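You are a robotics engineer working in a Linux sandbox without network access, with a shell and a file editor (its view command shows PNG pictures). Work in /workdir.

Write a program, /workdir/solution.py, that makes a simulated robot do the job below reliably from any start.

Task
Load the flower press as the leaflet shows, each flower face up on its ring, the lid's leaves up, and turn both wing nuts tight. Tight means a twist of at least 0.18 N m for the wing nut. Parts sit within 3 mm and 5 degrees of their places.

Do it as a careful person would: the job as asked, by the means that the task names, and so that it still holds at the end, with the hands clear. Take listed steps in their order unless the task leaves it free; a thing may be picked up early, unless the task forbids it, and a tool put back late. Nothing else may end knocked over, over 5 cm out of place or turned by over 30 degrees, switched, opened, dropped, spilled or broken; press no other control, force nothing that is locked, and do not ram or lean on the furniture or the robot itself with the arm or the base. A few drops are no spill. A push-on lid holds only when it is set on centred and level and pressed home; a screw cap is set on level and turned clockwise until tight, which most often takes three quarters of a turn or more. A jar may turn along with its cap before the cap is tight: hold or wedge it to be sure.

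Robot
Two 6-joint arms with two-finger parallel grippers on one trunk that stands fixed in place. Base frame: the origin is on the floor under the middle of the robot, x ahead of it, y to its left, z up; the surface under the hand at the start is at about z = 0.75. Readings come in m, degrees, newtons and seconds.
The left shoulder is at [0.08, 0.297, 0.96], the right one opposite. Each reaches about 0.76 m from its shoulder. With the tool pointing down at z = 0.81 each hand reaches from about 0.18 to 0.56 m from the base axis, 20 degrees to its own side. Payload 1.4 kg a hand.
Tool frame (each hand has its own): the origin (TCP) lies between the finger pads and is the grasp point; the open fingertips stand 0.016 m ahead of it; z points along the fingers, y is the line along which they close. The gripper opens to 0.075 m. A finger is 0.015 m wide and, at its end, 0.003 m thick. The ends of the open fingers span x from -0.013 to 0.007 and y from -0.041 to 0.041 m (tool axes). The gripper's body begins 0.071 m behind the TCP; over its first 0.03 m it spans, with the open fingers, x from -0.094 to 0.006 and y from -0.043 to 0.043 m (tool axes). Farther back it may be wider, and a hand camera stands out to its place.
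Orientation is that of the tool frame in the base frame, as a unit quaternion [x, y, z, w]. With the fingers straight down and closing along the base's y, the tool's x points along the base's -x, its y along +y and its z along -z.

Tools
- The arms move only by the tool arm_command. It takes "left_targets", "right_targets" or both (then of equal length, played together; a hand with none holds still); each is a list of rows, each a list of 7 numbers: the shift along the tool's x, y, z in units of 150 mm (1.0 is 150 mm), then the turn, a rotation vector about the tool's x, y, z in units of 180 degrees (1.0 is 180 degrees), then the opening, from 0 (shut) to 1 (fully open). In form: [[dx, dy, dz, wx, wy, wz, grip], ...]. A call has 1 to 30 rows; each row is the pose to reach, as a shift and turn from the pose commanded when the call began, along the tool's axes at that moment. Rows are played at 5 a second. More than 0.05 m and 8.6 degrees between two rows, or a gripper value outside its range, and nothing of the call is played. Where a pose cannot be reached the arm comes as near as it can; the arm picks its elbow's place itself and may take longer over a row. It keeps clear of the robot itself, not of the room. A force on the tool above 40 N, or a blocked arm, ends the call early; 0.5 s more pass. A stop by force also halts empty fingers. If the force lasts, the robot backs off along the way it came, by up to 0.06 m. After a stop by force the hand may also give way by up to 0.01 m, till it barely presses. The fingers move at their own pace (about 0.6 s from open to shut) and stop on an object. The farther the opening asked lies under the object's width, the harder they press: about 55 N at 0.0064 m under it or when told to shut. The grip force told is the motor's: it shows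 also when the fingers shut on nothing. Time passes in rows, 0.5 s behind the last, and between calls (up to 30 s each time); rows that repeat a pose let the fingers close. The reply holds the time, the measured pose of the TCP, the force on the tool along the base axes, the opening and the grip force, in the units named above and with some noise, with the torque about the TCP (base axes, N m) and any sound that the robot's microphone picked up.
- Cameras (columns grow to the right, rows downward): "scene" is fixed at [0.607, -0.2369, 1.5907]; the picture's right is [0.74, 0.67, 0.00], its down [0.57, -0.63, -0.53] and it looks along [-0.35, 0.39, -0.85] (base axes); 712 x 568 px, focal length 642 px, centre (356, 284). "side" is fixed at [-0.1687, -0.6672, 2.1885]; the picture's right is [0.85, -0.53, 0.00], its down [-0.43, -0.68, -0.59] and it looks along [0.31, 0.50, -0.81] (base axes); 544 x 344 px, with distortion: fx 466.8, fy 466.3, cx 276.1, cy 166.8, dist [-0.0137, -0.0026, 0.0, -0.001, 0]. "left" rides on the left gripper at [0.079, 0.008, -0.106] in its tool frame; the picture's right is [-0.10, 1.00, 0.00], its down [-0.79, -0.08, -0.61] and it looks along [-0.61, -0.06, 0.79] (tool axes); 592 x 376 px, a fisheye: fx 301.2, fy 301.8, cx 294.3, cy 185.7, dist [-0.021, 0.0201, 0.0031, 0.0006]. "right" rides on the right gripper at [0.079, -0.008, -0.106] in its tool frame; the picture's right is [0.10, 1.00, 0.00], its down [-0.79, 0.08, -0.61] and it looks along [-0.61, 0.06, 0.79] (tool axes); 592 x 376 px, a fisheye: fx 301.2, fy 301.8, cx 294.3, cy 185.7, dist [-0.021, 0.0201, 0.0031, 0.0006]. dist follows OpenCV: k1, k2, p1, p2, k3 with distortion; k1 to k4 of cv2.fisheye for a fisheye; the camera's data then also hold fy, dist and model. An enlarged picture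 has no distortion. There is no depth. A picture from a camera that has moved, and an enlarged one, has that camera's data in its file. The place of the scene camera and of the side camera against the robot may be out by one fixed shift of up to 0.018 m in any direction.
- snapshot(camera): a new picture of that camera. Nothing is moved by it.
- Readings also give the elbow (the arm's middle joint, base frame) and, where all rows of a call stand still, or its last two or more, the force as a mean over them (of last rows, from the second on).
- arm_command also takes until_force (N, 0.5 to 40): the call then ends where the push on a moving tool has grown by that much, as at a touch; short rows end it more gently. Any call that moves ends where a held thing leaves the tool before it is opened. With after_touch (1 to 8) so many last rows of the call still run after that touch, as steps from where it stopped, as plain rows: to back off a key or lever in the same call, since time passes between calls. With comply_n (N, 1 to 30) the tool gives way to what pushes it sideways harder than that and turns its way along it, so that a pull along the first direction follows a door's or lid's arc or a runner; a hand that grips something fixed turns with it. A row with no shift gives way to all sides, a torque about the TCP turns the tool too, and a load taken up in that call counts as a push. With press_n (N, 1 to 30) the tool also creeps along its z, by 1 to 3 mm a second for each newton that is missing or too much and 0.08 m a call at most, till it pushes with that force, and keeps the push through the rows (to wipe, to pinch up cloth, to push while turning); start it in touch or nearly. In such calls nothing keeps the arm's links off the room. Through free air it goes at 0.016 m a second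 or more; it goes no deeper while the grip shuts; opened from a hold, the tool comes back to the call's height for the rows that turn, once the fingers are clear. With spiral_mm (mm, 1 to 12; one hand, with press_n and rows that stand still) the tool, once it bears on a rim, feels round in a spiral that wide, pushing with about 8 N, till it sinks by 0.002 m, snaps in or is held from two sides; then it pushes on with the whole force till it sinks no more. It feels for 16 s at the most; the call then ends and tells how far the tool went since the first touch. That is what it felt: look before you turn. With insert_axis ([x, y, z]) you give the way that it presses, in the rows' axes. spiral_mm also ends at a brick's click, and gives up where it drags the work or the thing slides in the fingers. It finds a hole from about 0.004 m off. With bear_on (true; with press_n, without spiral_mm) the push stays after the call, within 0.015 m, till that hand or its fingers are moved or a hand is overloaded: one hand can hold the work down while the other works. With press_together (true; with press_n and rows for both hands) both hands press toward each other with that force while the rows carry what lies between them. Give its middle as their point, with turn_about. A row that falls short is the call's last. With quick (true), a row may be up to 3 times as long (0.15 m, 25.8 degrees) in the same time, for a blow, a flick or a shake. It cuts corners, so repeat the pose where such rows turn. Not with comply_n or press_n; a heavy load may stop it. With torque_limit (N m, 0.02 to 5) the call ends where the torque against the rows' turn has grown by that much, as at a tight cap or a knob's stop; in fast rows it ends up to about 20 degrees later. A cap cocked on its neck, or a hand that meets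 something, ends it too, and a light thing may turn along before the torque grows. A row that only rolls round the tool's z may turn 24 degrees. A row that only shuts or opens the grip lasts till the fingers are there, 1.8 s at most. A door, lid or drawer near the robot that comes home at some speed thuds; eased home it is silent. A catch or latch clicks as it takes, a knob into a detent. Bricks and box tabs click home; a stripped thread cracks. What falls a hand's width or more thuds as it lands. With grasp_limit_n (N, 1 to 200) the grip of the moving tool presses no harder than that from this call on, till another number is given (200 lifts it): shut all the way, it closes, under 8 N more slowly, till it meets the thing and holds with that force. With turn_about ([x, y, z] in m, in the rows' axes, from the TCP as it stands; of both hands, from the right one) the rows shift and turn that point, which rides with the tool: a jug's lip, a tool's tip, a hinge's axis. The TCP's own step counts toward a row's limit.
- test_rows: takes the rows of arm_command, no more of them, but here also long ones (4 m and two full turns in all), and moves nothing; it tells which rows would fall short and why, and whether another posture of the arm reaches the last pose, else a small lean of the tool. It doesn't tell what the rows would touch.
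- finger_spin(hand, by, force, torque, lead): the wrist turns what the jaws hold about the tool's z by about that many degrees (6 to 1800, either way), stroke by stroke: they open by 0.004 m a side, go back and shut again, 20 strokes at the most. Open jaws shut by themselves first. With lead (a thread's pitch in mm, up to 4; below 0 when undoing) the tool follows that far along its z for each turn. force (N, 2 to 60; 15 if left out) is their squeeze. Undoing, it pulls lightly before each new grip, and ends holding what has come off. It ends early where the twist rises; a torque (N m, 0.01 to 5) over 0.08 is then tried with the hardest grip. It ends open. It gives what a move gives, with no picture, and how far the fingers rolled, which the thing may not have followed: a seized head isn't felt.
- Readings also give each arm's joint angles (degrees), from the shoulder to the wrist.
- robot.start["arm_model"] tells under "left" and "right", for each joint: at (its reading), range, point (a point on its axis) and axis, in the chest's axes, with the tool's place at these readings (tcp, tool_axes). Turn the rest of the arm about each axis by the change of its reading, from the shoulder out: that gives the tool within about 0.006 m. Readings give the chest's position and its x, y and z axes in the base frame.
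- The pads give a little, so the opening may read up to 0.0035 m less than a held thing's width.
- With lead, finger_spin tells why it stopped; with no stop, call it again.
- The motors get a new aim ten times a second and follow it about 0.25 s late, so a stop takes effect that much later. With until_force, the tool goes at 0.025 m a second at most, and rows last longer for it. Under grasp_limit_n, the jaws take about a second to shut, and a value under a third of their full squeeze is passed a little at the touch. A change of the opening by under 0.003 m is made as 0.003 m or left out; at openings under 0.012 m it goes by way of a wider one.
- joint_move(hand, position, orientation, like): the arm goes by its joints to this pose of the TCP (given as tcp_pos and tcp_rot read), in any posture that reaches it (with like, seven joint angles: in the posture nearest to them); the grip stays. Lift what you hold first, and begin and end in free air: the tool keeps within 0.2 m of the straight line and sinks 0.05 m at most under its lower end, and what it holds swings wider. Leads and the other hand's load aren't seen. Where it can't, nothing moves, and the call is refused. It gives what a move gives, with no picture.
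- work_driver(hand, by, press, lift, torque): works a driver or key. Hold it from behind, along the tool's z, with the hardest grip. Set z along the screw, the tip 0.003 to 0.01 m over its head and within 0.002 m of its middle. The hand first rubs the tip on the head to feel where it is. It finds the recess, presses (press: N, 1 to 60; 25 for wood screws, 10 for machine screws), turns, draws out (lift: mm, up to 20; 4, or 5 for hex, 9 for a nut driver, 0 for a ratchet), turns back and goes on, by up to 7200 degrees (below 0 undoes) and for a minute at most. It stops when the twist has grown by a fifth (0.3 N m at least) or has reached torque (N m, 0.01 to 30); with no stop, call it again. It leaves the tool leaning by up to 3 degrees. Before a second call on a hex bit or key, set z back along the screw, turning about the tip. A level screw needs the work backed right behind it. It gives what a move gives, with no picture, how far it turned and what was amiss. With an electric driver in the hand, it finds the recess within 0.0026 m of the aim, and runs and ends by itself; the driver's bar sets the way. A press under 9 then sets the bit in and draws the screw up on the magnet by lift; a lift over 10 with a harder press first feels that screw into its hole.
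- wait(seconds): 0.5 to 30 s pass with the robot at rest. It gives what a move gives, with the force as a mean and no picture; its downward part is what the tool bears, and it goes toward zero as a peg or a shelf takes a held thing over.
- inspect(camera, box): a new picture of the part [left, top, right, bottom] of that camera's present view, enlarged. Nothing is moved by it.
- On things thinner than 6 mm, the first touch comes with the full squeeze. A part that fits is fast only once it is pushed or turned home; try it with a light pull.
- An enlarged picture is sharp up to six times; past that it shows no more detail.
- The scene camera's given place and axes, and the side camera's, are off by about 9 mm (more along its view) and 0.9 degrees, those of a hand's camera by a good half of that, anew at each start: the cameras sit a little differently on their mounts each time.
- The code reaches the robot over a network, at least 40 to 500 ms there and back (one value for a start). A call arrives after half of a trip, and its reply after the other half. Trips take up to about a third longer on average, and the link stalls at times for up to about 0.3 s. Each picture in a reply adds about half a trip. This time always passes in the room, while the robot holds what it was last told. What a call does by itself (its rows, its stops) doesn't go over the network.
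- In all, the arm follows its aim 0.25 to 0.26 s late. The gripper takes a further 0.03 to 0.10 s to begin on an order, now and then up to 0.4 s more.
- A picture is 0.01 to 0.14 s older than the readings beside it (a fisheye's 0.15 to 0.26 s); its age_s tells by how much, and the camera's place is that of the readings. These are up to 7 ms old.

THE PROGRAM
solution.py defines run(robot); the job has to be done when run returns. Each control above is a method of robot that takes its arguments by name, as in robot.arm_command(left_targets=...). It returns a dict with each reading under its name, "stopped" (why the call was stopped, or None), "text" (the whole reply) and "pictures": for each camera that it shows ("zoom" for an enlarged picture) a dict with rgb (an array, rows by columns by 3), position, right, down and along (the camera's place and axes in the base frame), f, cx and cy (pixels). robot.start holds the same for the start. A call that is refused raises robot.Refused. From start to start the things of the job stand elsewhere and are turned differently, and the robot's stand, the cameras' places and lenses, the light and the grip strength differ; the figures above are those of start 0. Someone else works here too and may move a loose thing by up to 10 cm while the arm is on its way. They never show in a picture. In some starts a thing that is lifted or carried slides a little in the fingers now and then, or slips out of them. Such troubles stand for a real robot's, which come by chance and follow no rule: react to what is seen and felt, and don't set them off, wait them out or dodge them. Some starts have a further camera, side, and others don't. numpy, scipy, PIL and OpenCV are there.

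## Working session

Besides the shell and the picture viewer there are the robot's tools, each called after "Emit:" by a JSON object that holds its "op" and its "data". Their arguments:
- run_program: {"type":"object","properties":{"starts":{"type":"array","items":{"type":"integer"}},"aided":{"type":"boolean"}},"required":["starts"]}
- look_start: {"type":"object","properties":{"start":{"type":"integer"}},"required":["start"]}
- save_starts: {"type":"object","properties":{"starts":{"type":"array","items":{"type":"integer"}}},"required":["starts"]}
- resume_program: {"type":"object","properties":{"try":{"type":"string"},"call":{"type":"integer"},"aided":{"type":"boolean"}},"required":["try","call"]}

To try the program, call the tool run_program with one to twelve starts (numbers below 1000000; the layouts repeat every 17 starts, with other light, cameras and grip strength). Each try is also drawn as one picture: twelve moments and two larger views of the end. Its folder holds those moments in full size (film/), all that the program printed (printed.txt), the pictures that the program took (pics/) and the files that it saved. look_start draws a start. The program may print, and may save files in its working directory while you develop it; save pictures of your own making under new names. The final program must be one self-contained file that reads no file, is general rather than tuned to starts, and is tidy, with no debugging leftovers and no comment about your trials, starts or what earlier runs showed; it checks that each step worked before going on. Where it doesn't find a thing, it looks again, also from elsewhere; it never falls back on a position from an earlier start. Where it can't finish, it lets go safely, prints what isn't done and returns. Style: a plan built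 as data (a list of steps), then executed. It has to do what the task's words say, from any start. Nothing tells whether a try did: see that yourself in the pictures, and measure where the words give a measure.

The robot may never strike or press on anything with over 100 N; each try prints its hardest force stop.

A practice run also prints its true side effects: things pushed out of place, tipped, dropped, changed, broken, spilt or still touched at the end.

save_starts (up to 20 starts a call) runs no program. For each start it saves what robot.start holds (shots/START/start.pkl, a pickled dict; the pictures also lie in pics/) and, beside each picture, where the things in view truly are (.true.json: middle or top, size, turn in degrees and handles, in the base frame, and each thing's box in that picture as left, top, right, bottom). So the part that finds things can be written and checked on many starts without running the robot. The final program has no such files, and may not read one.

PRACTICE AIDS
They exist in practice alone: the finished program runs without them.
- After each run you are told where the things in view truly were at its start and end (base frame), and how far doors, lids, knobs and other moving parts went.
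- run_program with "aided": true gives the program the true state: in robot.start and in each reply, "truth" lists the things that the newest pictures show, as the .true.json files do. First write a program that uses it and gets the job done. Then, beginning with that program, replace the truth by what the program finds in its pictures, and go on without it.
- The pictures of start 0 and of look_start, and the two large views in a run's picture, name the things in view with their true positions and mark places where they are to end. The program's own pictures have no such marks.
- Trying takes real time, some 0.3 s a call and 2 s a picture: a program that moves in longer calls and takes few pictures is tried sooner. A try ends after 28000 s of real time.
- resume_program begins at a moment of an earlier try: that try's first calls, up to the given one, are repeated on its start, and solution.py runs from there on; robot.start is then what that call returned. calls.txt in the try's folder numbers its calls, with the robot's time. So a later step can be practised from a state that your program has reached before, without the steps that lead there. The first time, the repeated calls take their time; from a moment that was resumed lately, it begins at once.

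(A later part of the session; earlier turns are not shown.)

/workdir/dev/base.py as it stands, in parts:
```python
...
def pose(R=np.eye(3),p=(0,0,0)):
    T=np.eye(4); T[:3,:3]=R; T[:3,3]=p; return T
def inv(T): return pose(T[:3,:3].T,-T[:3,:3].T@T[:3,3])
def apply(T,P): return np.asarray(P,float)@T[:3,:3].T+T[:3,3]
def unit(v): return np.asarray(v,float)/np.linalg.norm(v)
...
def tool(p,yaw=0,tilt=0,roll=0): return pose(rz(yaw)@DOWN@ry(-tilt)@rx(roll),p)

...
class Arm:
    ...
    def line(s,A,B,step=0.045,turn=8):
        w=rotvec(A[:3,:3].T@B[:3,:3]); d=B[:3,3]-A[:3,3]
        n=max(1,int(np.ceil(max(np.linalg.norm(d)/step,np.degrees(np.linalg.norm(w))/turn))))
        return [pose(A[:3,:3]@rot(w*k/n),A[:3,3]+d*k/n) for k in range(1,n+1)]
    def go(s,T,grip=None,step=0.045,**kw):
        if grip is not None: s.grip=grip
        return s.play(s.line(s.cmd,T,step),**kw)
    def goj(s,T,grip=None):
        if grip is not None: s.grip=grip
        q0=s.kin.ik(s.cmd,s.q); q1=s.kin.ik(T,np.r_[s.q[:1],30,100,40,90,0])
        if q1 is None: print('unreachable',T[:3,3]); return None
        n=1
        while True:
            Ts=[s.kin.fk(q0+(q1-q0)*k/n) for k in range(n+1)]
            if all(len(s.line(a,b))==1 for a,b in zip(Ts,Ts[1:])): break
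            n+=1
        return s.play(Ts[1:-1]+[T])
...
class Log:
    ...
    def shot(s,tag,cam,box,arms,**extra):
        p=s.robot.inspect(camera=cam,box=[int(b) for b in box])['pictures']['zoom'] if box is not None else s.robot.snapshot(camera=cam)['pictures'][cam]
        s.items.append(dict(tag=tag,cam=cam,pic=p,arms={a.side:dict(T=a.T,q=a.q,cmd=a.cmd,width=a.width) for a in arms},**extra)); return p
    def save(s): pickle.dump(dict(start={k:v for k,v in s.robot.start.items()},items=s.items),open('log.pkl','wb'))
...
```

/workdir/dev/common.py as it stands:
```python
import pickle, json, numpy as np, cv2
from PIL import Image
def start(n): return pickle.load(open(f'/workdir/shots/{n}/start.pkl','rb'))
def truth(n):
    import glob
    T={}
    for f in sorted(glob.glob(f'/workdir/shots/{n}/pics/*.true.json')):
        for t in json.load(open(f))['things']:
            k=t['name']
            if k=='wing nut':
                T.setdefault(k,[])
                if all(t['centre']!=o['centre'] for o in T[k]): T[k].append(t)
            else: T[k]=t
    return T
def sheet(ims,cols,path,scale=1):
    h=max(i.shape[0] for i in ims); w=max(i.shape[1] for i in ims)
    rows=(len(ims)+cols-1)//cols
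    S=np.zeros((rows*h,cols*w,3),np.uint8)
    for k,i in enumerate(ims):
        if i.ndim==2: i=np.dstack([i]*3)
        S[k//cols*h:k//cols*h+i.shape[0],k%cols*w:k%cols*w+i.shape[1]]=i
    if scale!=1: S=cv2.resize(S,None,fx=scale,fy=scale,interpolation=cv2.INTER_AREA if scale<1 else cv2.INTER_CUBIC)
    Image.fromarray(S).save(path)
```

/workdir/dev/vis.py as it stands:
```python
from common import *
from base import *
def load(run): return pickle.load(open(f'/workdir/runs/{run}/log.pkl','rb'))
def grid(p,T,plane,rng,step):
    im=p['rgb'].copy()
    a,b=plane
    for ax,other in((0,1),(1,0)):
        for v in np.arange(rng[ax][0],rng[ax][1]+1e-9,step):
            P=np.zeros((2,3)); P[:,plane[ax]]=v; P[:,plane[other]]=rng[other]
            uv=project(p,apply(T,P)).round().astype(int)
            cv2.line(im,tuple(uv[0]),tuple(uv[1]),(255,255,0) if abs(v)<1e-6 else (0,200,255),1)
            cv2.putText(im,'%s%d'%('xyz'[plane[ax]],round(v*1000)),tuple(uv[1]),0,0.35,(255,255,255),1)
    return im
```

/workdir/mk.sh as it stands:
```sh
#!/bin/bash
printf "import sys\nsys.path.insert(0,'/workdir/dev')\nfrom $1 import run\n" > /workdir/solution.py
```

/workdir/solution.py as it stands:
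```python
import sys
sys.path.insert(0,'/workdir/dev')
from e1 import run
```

View /workdir/v/a.png

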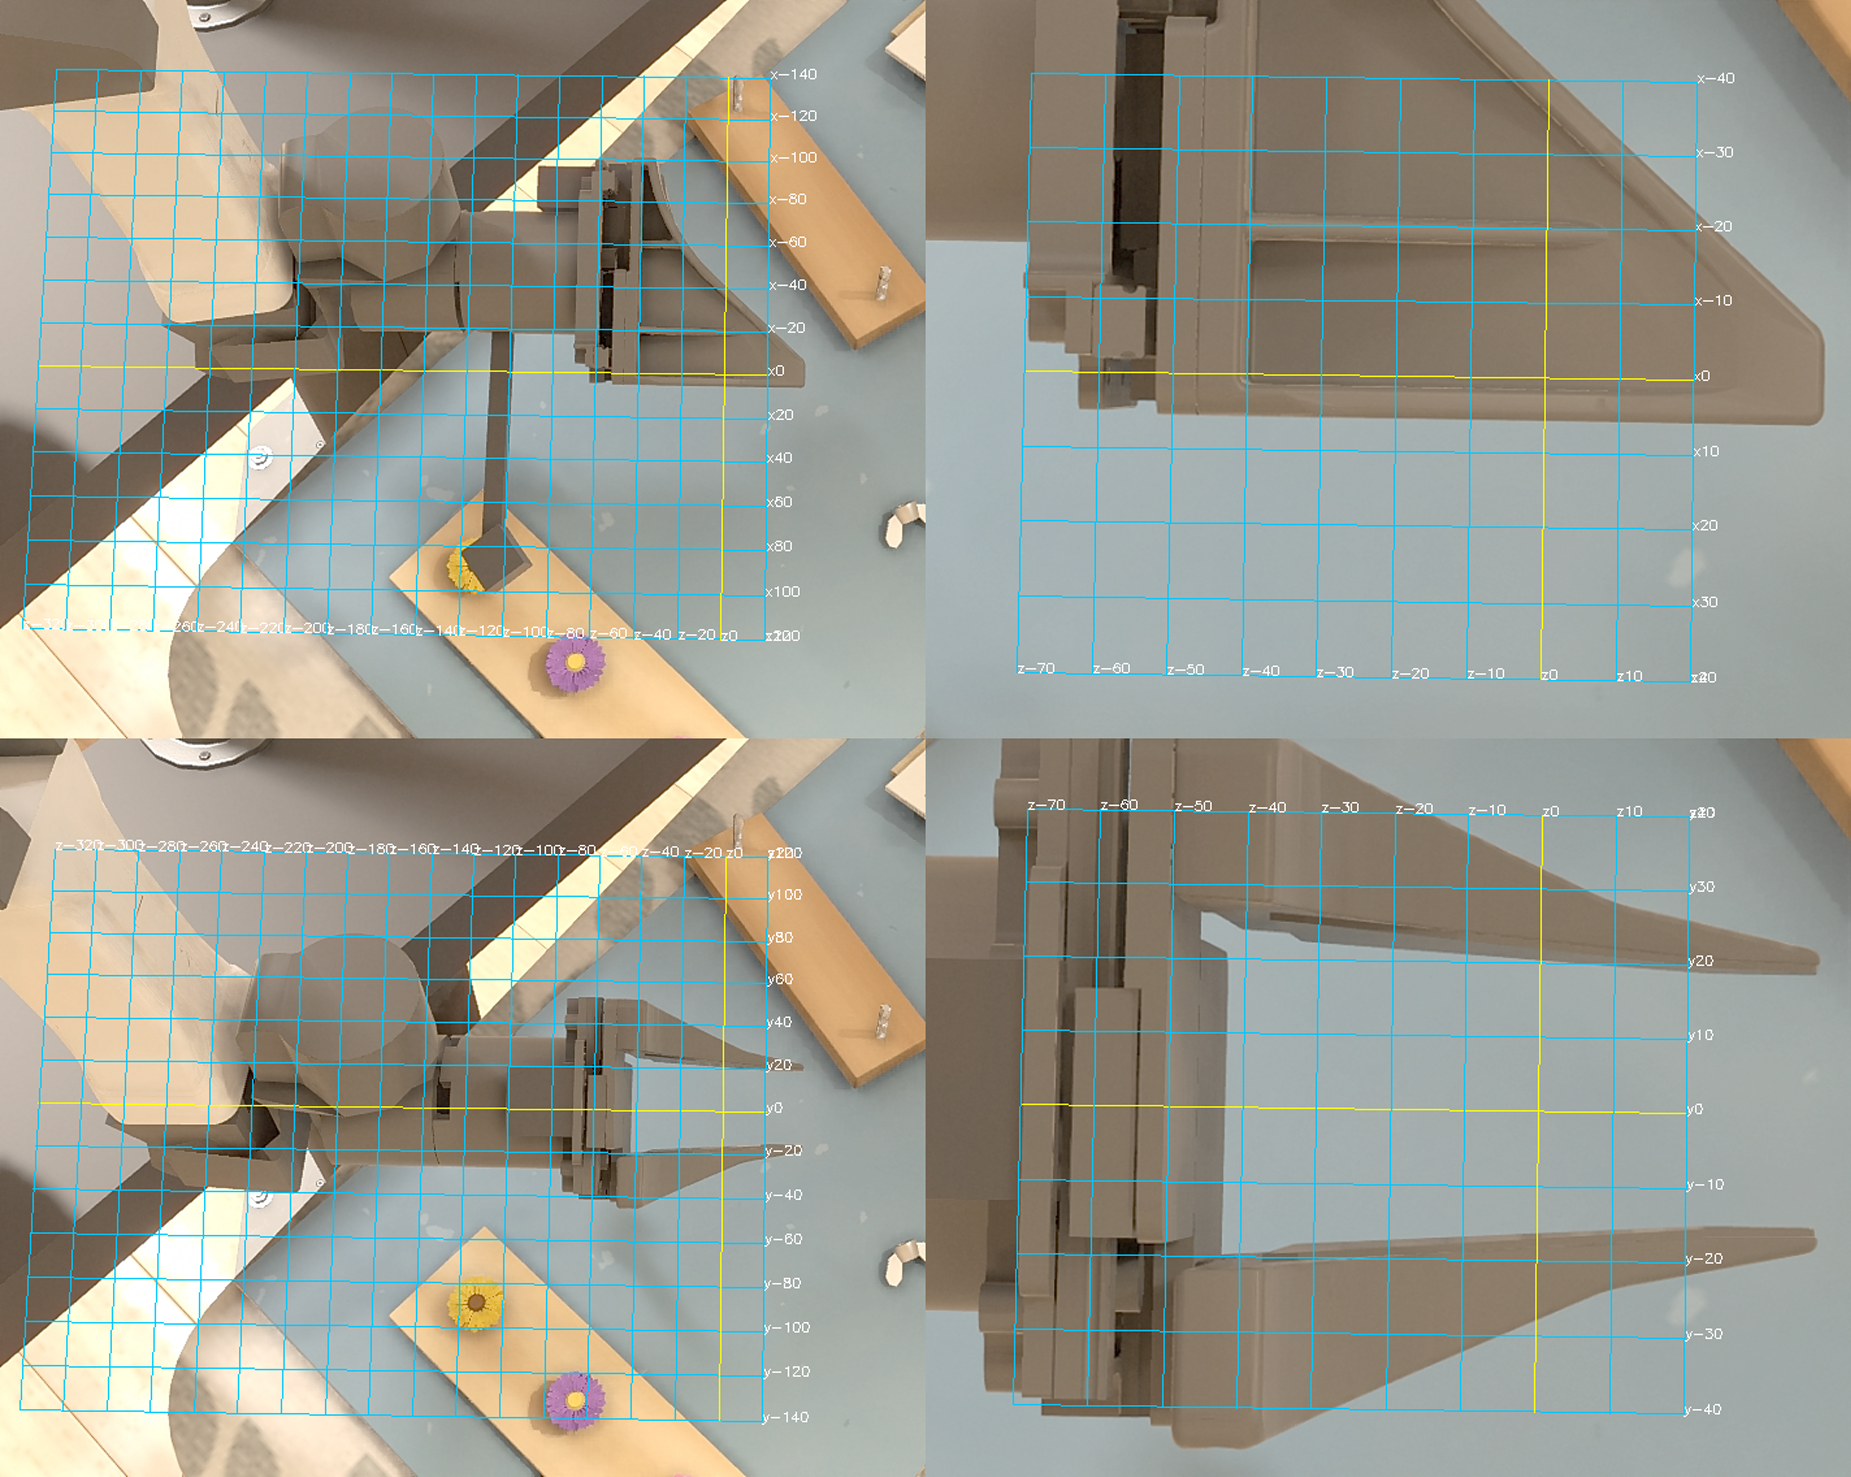

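View /workdir/v/b.png

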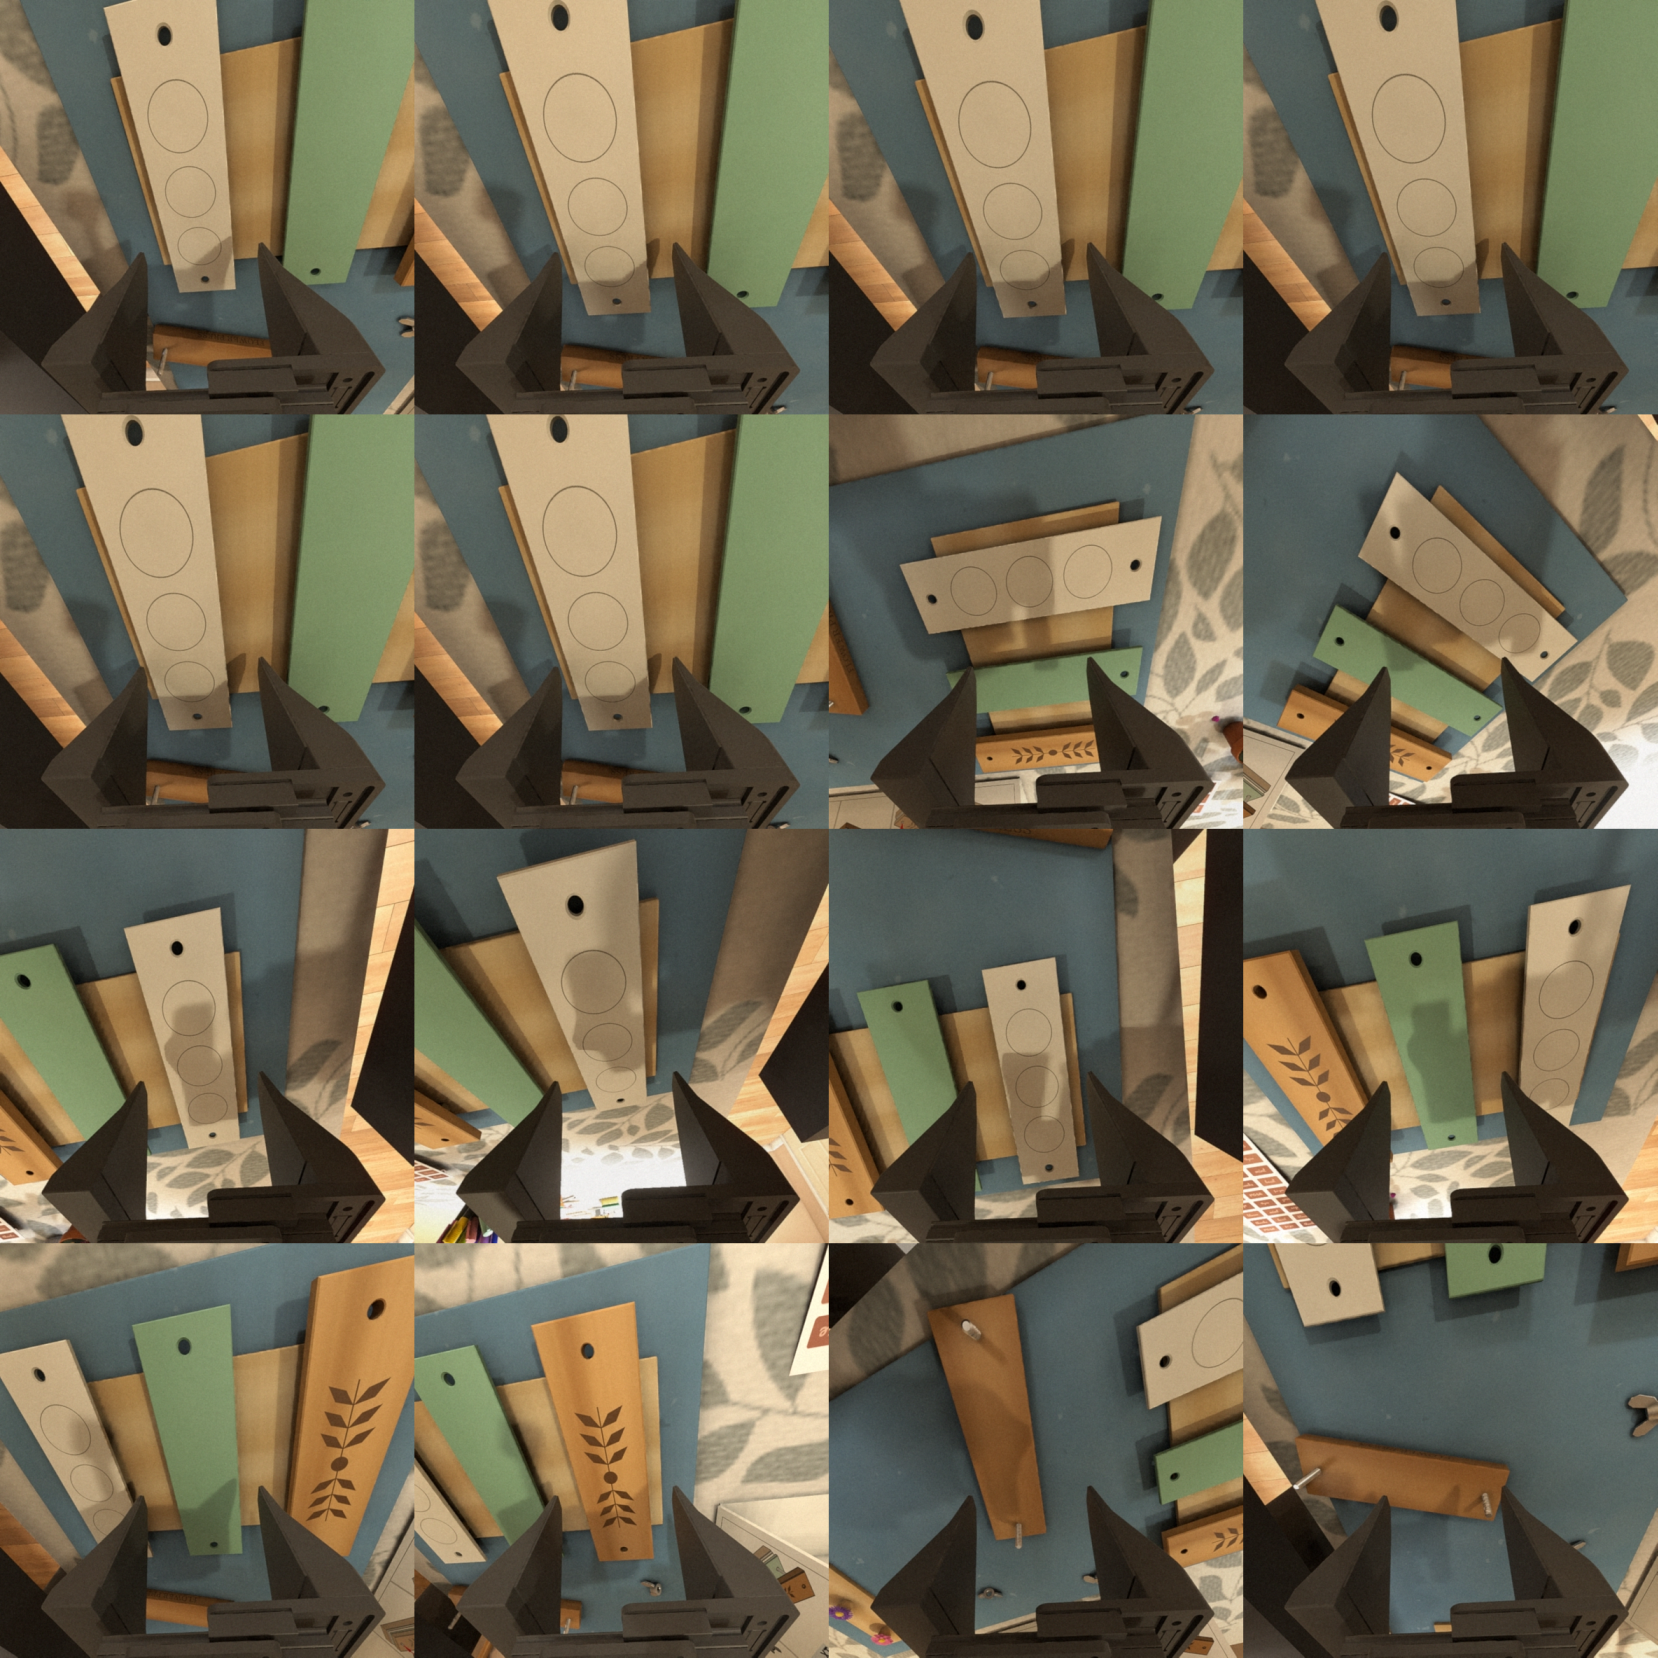

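```bash
cd /workdir
cat > dev/e2.py <<'E'
from base import *
def run(robot):
    L,R=Arm(robot,'left'),Arm(robot,'right'); log=Log(robot); sc=robot.start['pictures']['scene']
    def look(a,tag,P,half):
        C=a.T@CAM[a.side]; d=apply(inv(C),P); th=np.arctan2(np.hypot(d[0],d[1]),d[2]); u,v=np.array([294.3,185.7])+301.2*th*unit(d[:2])
        log.shot(tag,a.side,np.clip([u-half,v-half,u+half,v+half],0,[592,376,592,376]),[L,R])
    CAM={}
    for a in (L,R):
        p=robot.start['pictures'][a.side]; CAM[a.side]=inv(a.T)@pose(np.column_stack([p['right'],p['down'],p['along']]),p['position'])
    def aim(a,P,yaw,tilt,d=0.15,off=28):
        T=tool([0,0,0],yaw,tilt); ray=np.array([-np.sin(np.radians(off)),0,np.cos(np.radians(off))])
        T[:3,3]=P-T[:3,:3]@(CAM[a.side][:3,3]+ray*d); return T
    try:
        R.goj(tool([0.3,-0.3,1.0],0))
        N=np.array([0.466,0.047,0.764])
        for i,(yaw,tilt) in enumerate([(-22,-25),(-22,20),(-112,-20),(-112,25),(68,-20),(68,10),(-67,0)]):
            L.go(pose(L.cmd[:3,:3],[*L.cmd[:2,3],0.87]))
            if L.goj(aim(L,N,yaw,tilt,0.16,18),1) is None: continue
            look(L,'nut%d'%i,N,58)
        S=np.array([0.292+.075*.961,0.161-.075*.276,0.795])
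        for i,(yaw,tilt) in enumerate([(-90,20),(-16,-20)]):
            L.go(pose(L.cmd[:3,:3],[*L.cmd[:2,3],0.88]))
            if L.goj(aim(L,S,yaw,tilt,0.17,15),1) is None: continue
            look(L,'stud%d'%i,S,58)
        for i,S in enumerate([[0.286,0.297,0.78],[0.476,0.295,0.787]]):
            L.go(pose(L.cmd[:3,:3],[*L.cmd[:2,3],0.88]))
            if L.goj(aim(L,np.array(S),70,0,0.16,15),1) is None: continue
            look(L,'hole%d'%i,S,58)
        L.goj(tool([0.25,0.42,1.0],20))
        for i,(S,yaw,tilt) in enumerate([([0.463,-0.135,0.781],60,35),([0.388,-0.134,0.781],30,0),([0.313,-0.132,0.781],90,40)]):
            if R.goj(aim(R,np.array(S),yaw,tilt,0.17,20),1) is None: continue
            look(R,'fl%d'%i,S,58)
    finally: log.save()
E
./mk.sh e2
```

```text
(no output)
```

Emit:
{"op": "run_program", "data": {"starts": [0]}}

```text
start 0: the program crashed; ended at 14 s after 9 calls; force stops 0; side effects: none; picture: runs/005_start0/film.png
truly, at the start (base frame, m): press base middle [0.292, 0.161, 0.784], turned 164.0 degrees; white blotting pad middle [0.286, 0.373, 0.777], turned -91.0 degrees; green blotting pad middle [0.381, 0.372, 0.777], turned -91.0 degrees; press lid middle [0.476, 0.37, 0.781], turned -91.0 degrees; pink cosmos middle [0.463, -0.135, 0.781], turned -91.0 degrees; yellow daisy middle [0.313, -0.132, 0.781], turned -91.0 degrees; purple aster middle [0.388, -0.134, 0.781], turned -91.0 degrees; wing nut middle [0.466, 0.047, 0.764], turned 68.0 degrees; wing nut middle [0.496, 0.192, 0.764], turned -67.0 degrees; slatted rest middle [0.381, 0.372, 0.767], turned -91.0 degrees; blue project board middle [0.372, 0.137, 0.754], turned -91.0 degrees; drying stand middle [0.388, -0.134, 0.769],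 turned -91.0 degrees; flower press leaflet middle [0.665, 0.1, 0.883], turned -90.0 degrees; statice sprig middle [0.491, 0.599, 0.793], turned 180.0 degrees; seed head middle [0.507, 0.596, 0.794], turned 180.0 degrees; small cotton boll middle [0.487, 0.609, 0.788], turned 180.0 degrees
truly, at the end (base frame, m): press base middle [0.292, 0.161, 0.784], turned 164.0 degrees; white blotting pad middle [0.286, 0.373, 0.777], turned -91.0 degrees; green blotting pad middle [0.381, 0.372, 0.777], turned -91.0 degrees; press lid middle [0.476, 0.37, 0.781], turned -91.0 degrees; pink cosmos middle [0.463, -0.135, 0.781], turned -91.0 degrees; yellow daisy middle [0.313, -0.132, 0.781], turned -91.0 degrees; purple aster middle [0.388, -0.134, 0.781], turned -91.0 degrees; wing nut middle [0.466, 0.047, 0.764], turned 68.0 degrees; wing nut middle [0.496, 0.192, 0.764], turned -67.0 degrees; drying stand middle [0.388, -0.134, 0.769], turned -91.0 degrees; blue project board middle [0.372, 0.137, 0.754], turned -91.0 degrees; flower press leaflet middle [0.665, 0.1, 0.883], turned -90.0 degrees; slatted rest middle [0.381, 0.372, 0.767], turned -91.0 degrees
unreachable [0.50695952 0.02175581 0.79271469]
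Traceback (most recent call last):
  File "/workdir/dev/e2.py", line 18, in run
    if L.goj(aim(L,N,yaw,tilt,0.16,18),1) is None: continue
       ~~~~~^^^^^^^^^^^^^^^^^^^^^^^^^^^^^
  File "/workdir/dev/base.py", line 81, in goj
    Ts=[s.kin.fk(q0+(q1-q0)*k/n) for k in range(n+1)]
                     ~~^~~
TypeError: unsupported operand type(s) for -: 'float' and 'NoneType'
```

```bash
cd /workdir/dev; python3 -c "
from vis import *
I=load('005_start0')['items']
sheet([it['pic']['rgb'] for it in I],4,'../v/b.png',0.8)
print([(it['tag'],it['pic']['f']) for it in I])
"
```

```text
[('nut1', 1299.1), ('nut2', 1286.5)]
```

View /workdir/v/b.png

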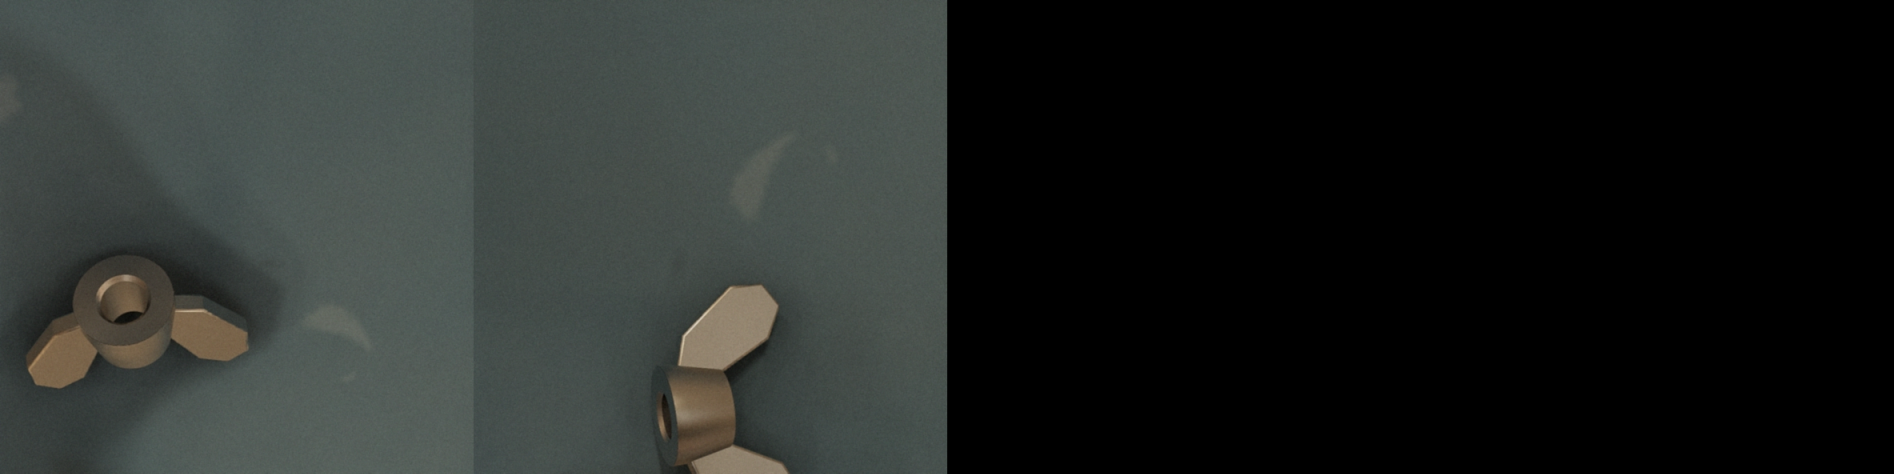

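```bash
cd /workdir/dev; sed -i 's/        if q1 is None: print/        if q0 is None: q0=s.q\n        if q1 is None: print/' base.py; sed -i 's/,58)/,85)/' e2.py; sed -i 's/L.go(pose(L.cmd\[:3,:3\],\[\*L.cmd\[:2,3\],0.8[78]\]))/L.goj(pose(L.cmd[:3,:3],L.cmd[:3,3]+[-0.03,0.02,0.04]))/' e2.py; sed -i 's/\[(-22,-25),(-22,20),(-112,-20),(-112,25),(68,-20),(68,10),(-67,0)\]/[(-22,5),(-22,35),(-112,-15),(-112,25),(-67,0),(20,20),(68,-20),(68,10)]/' e2.py
```

```text
(no output)
```

Emit:
{"op": "run_program", "data": {"starts": [0]}}

```text
start 0: the program ran to its end; ended at 60 s after 36 calls; force stops 0; side effects: none; picture: runs/006_start0/film.png
truly, at the start (base frame, m): press base middle [0.292, 0.161, 0.784], turned 164.0 degrees; white blotting pad middle [0.286, 0.373, 0.777], turned -91.0 degrees; green blotting pad middle [0.381, 0.372, 0.777], turned -91.0 degrees; press lid middle [0.476, 0.37, 0.781], turned -91.0 degrees; pink cosmos middle [0.463, -0.135, 0.781], turned -91.0 degrees; yellow daisy middle [0.313, -0.132, 0.781], turned -91.0 degrees; purple aster middle [0.388, -0.134, 0.781], turned -91.0 degrees; wing nut middle [0.466, 0.047, 0.764], turned 68.0 degrees; wing nut middle [0.496, 0.192, 0.764], turned -67.0 degrees; slatted rest middle [0.381, 0.372, 0.767], turned -91.0 degrees; blue project board middle [0.372, 0.137, 0.754], turned -91.0 degrees; drying stand middle [0.388, -0.134, 0.769], turned -91.0 degrees; flower press leaflet middle [0.665, 0.1, 0.883], turned -90.0 degrees; statice sprig middle [0.491, 0.599, 0.793], turned 180.0 degrees; seed head middle [0.507, 0.596, 0.794], turned 180.0 degrees; small cotton boll middle [0.487, 0.609, 0.788], turned 180.0 degrees
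truly, at the end (base frame, m): press base middle [0.292, 0.161, 0.784], turned 164.0 degrees; white blotting pad middle [0.286, 0.373, 0.777], turned -91.0 degrees; green blotting pad middle [0.381, 0.372, 0.777], turned -91.0 degrees; press lid middle [0.476, 0.37, 0.781], turned -91.0 degrees; pink cosmos middle [0.463, -0.135, 0.781], turned -91.0 degrees; yellow daisy middle [0.313, -0.132, 0.781], turned -91.0 degrees; purple aster middle [0.388, -0.134, 0.781], turned -91.0 degrees; wing nut middle [0.466, 0.047, 0.764], turned 68.0 degrees; wing nut middle [0.496, 0.192, 0.764], turned -67.0 degrees; drying stand middle [0.388, -0.134, 0.769], turned -91.0 degrees; slatted rest middle [0.381, 0.372, 0.767], turned -91.0 degrees; blue project board middle [0.372, 0.137, 0.754], turned -91.0 degrees; statice sprig middle [0.491, 0.599, 0.793], turned 180.0 degrees; small cotton boll middle [0.487, 0.609, 0.788], turned 180.0 degrees; seed head middle [0.507, 0.596, 0.794], turned 180.0 degrees; straw flower middle [0.521, 0.604, 0.799], turned 180.0 degrees
unreachable [0.2797 0.2689 1.0405]
unreachable [0.48775546 0.02951476 0.81258447]
unreachable [0.2797 0.2689 1.0405]
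unreachable [0.47063429 0.01544843 0.81007067]
unreachable [0.41374457 0.11767028 0.8371901 ]
```

```bash
cd /workdir/dev; python3 -c "
from vis import *
I=load('006_start0')['items']
sheet([it['pic']['rgb'] for it in I],4,'../v/b.png',0.8)
print([(it['tag'],it['pic']['f']) for it in I])
"
```

```text
[('nut1', 877.0), ('nut2', 861.0), ('nut3', 863.8), ('nut5', 877.0), ('nut6', 876.3), ('nut7', 877.0), ('stud0', 877.0), ('hole0', 877.0), ('hole1', 876.3), ('fl0', 872.3), ('fl1', 876.3), ('fl2', 876.3)]
```

View /workdir/v/b.png

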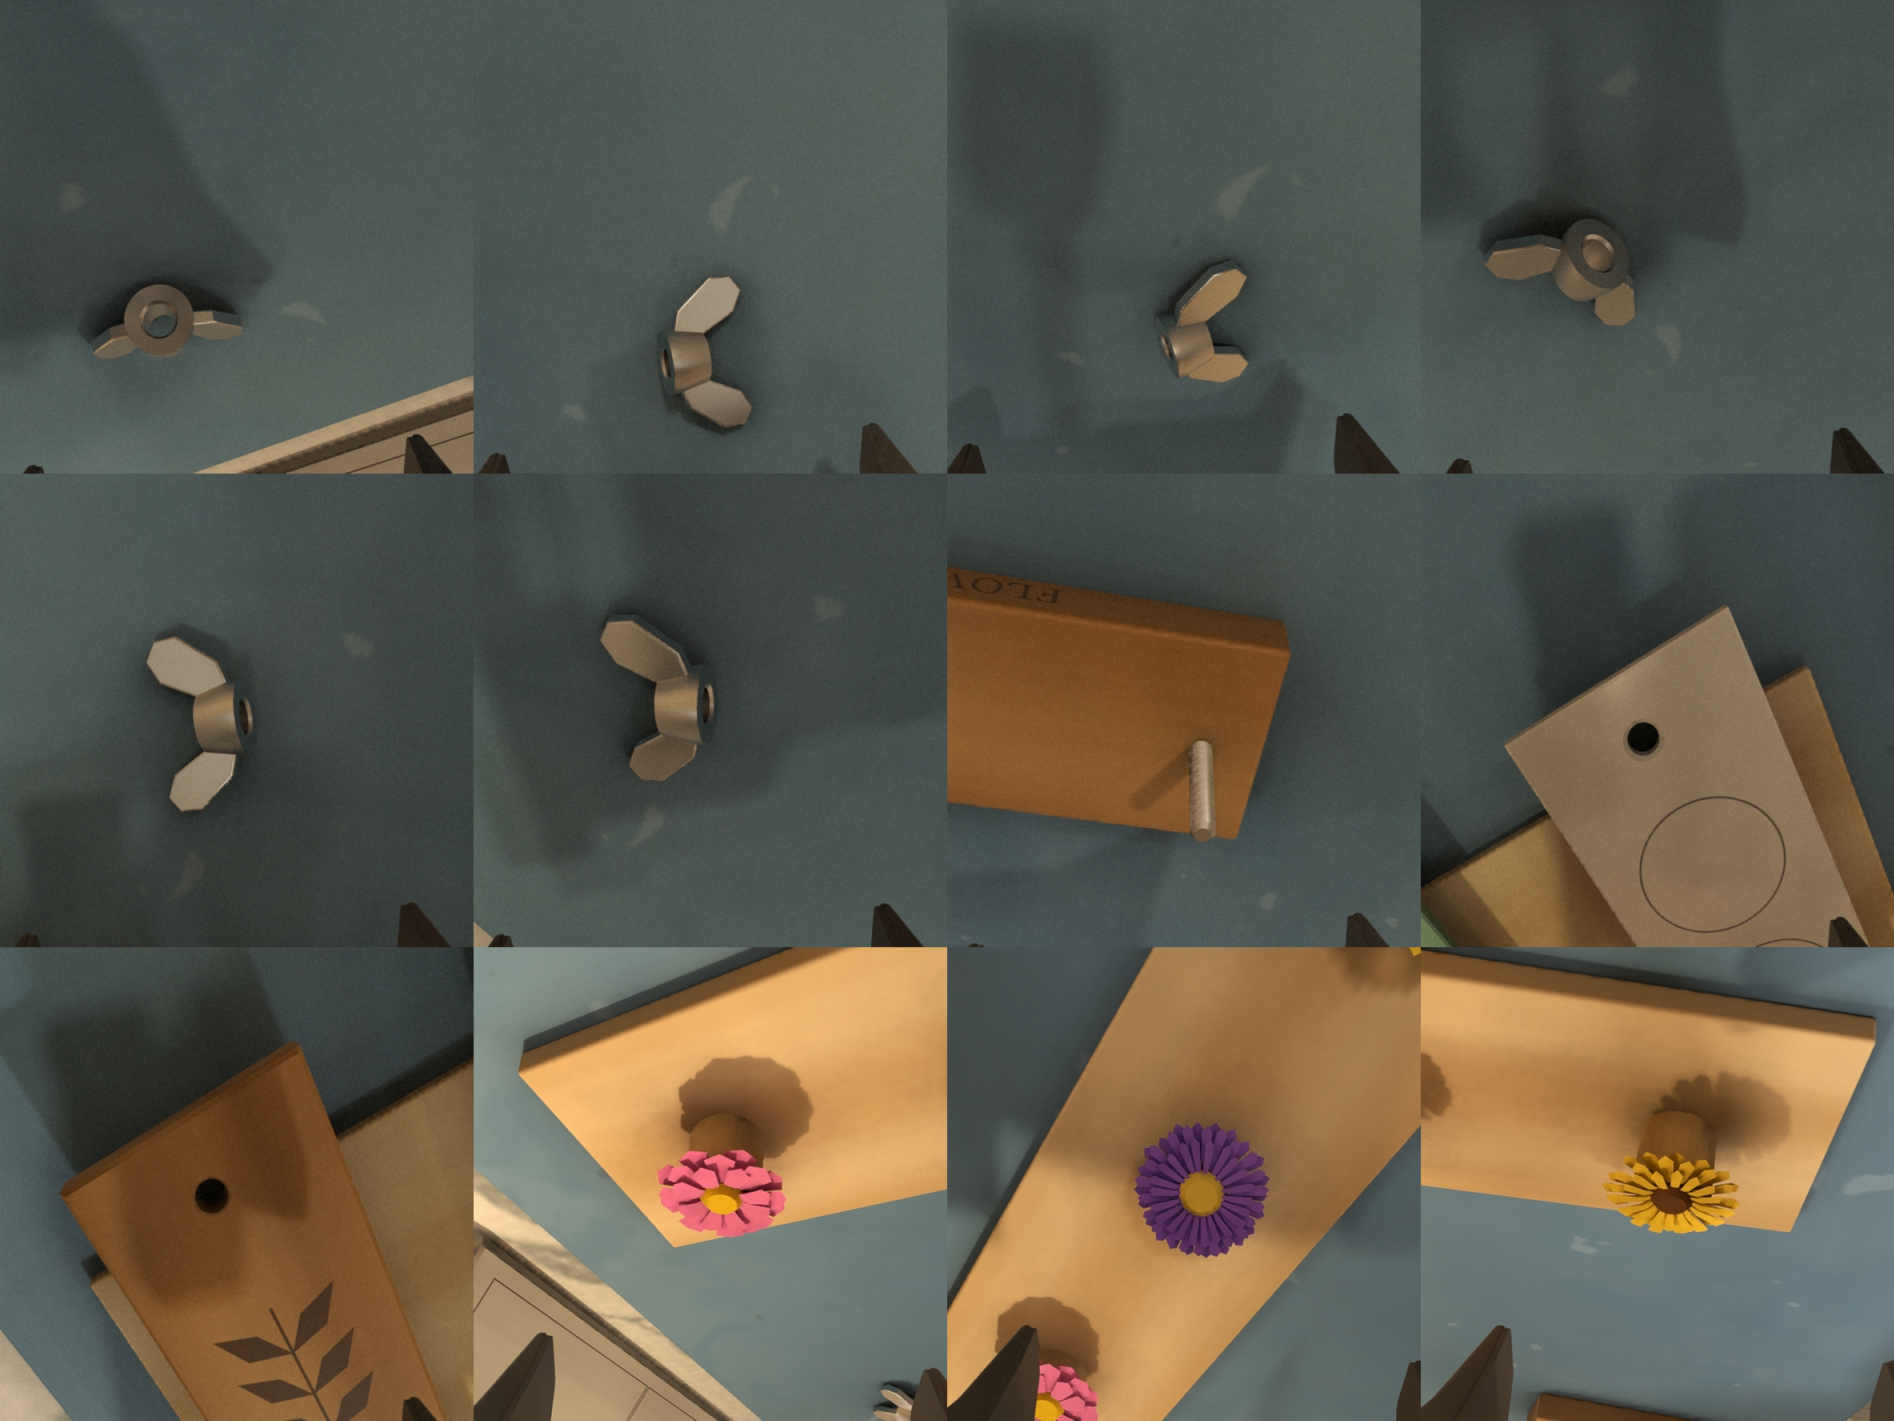

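```bash
cd /workdir/dev; cat > m1.py <<'E'
from vis import *
# rectify by hand-free PnP on colour quads to read the dimensions
I=load('004_start0')['items']
def K(p): return np.array([[p['f'],0,p['cx']],[0,p['f'],p['cy']],[0,0,1]])
def camT(p): return pose(np.column_stack([p['right'],p['down'],p['along']]),p['position'])
def rect(p,corners,L,W,s=8):
    obj=np.array([[-L/2,-W/2],[L/2,-W/2],[L/2,W/2],[-L/2,W/2]])
    H=cv2.getPerspectiveTransform(np.float32(corners),np.float32((obj+[100,35])*s))
    im=cv2.warpPerspective(p['rgb'],H,(200*s,70*s),flags=cv2.INTER_CUBIC)
    for x in range(-100,101,5):
        cv2.line(im,((x+100)*s,35*s-(6 if x%10 else 14)),((x+100)*s,35*s),(255,0,0),1)
        if x%10==0: cv2.putText(im,str(x),((x+100)*s-8,35*s+14),0,0.4,(255,0,0),1)
    return im
k=1/0.7
def c(pts,col,row): return [((x-col*414.4)*k,(y-row*414.4)*k) for x,y in pts]
a=rect(I[4+6]['pic'],c([(901,566),(1161,517),(1149,599),(929,633)],2,1),186,54)
b=rect(I[4+13]['pic'],c([(532,1326),(599,1560),(653,1560),(635,1304)],1,3),190,56)
d=rect(I[4+14]['pic'],c([(930,1312),(996,1536),(1046,1534),(1013,1298)],2,3),190,56)
sheet([a,b,d],1,'../v/a.png')
J=load('006_start0')['items']
def crop(i,x,y,h,s): return cv2.resize(J[i]['pic']['rgb'][y-h:y+h,x-h:x+h],None,fx=s,fy=s,interpolation=cv2.INTER_CUBIC)
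n=load('005_start0')['items']
sheet([crop(4,250,310,120,2.5),crop(0,205,400,120,2.5),crop(1,290,440,120,2.5),crop(6,315,400,75,4),crop(7,278,330,40,7.5),crop(8,265,310,40,7.5)],3,'../v/b.png')
E
python3 m1.py
```

```text
(no output)
```

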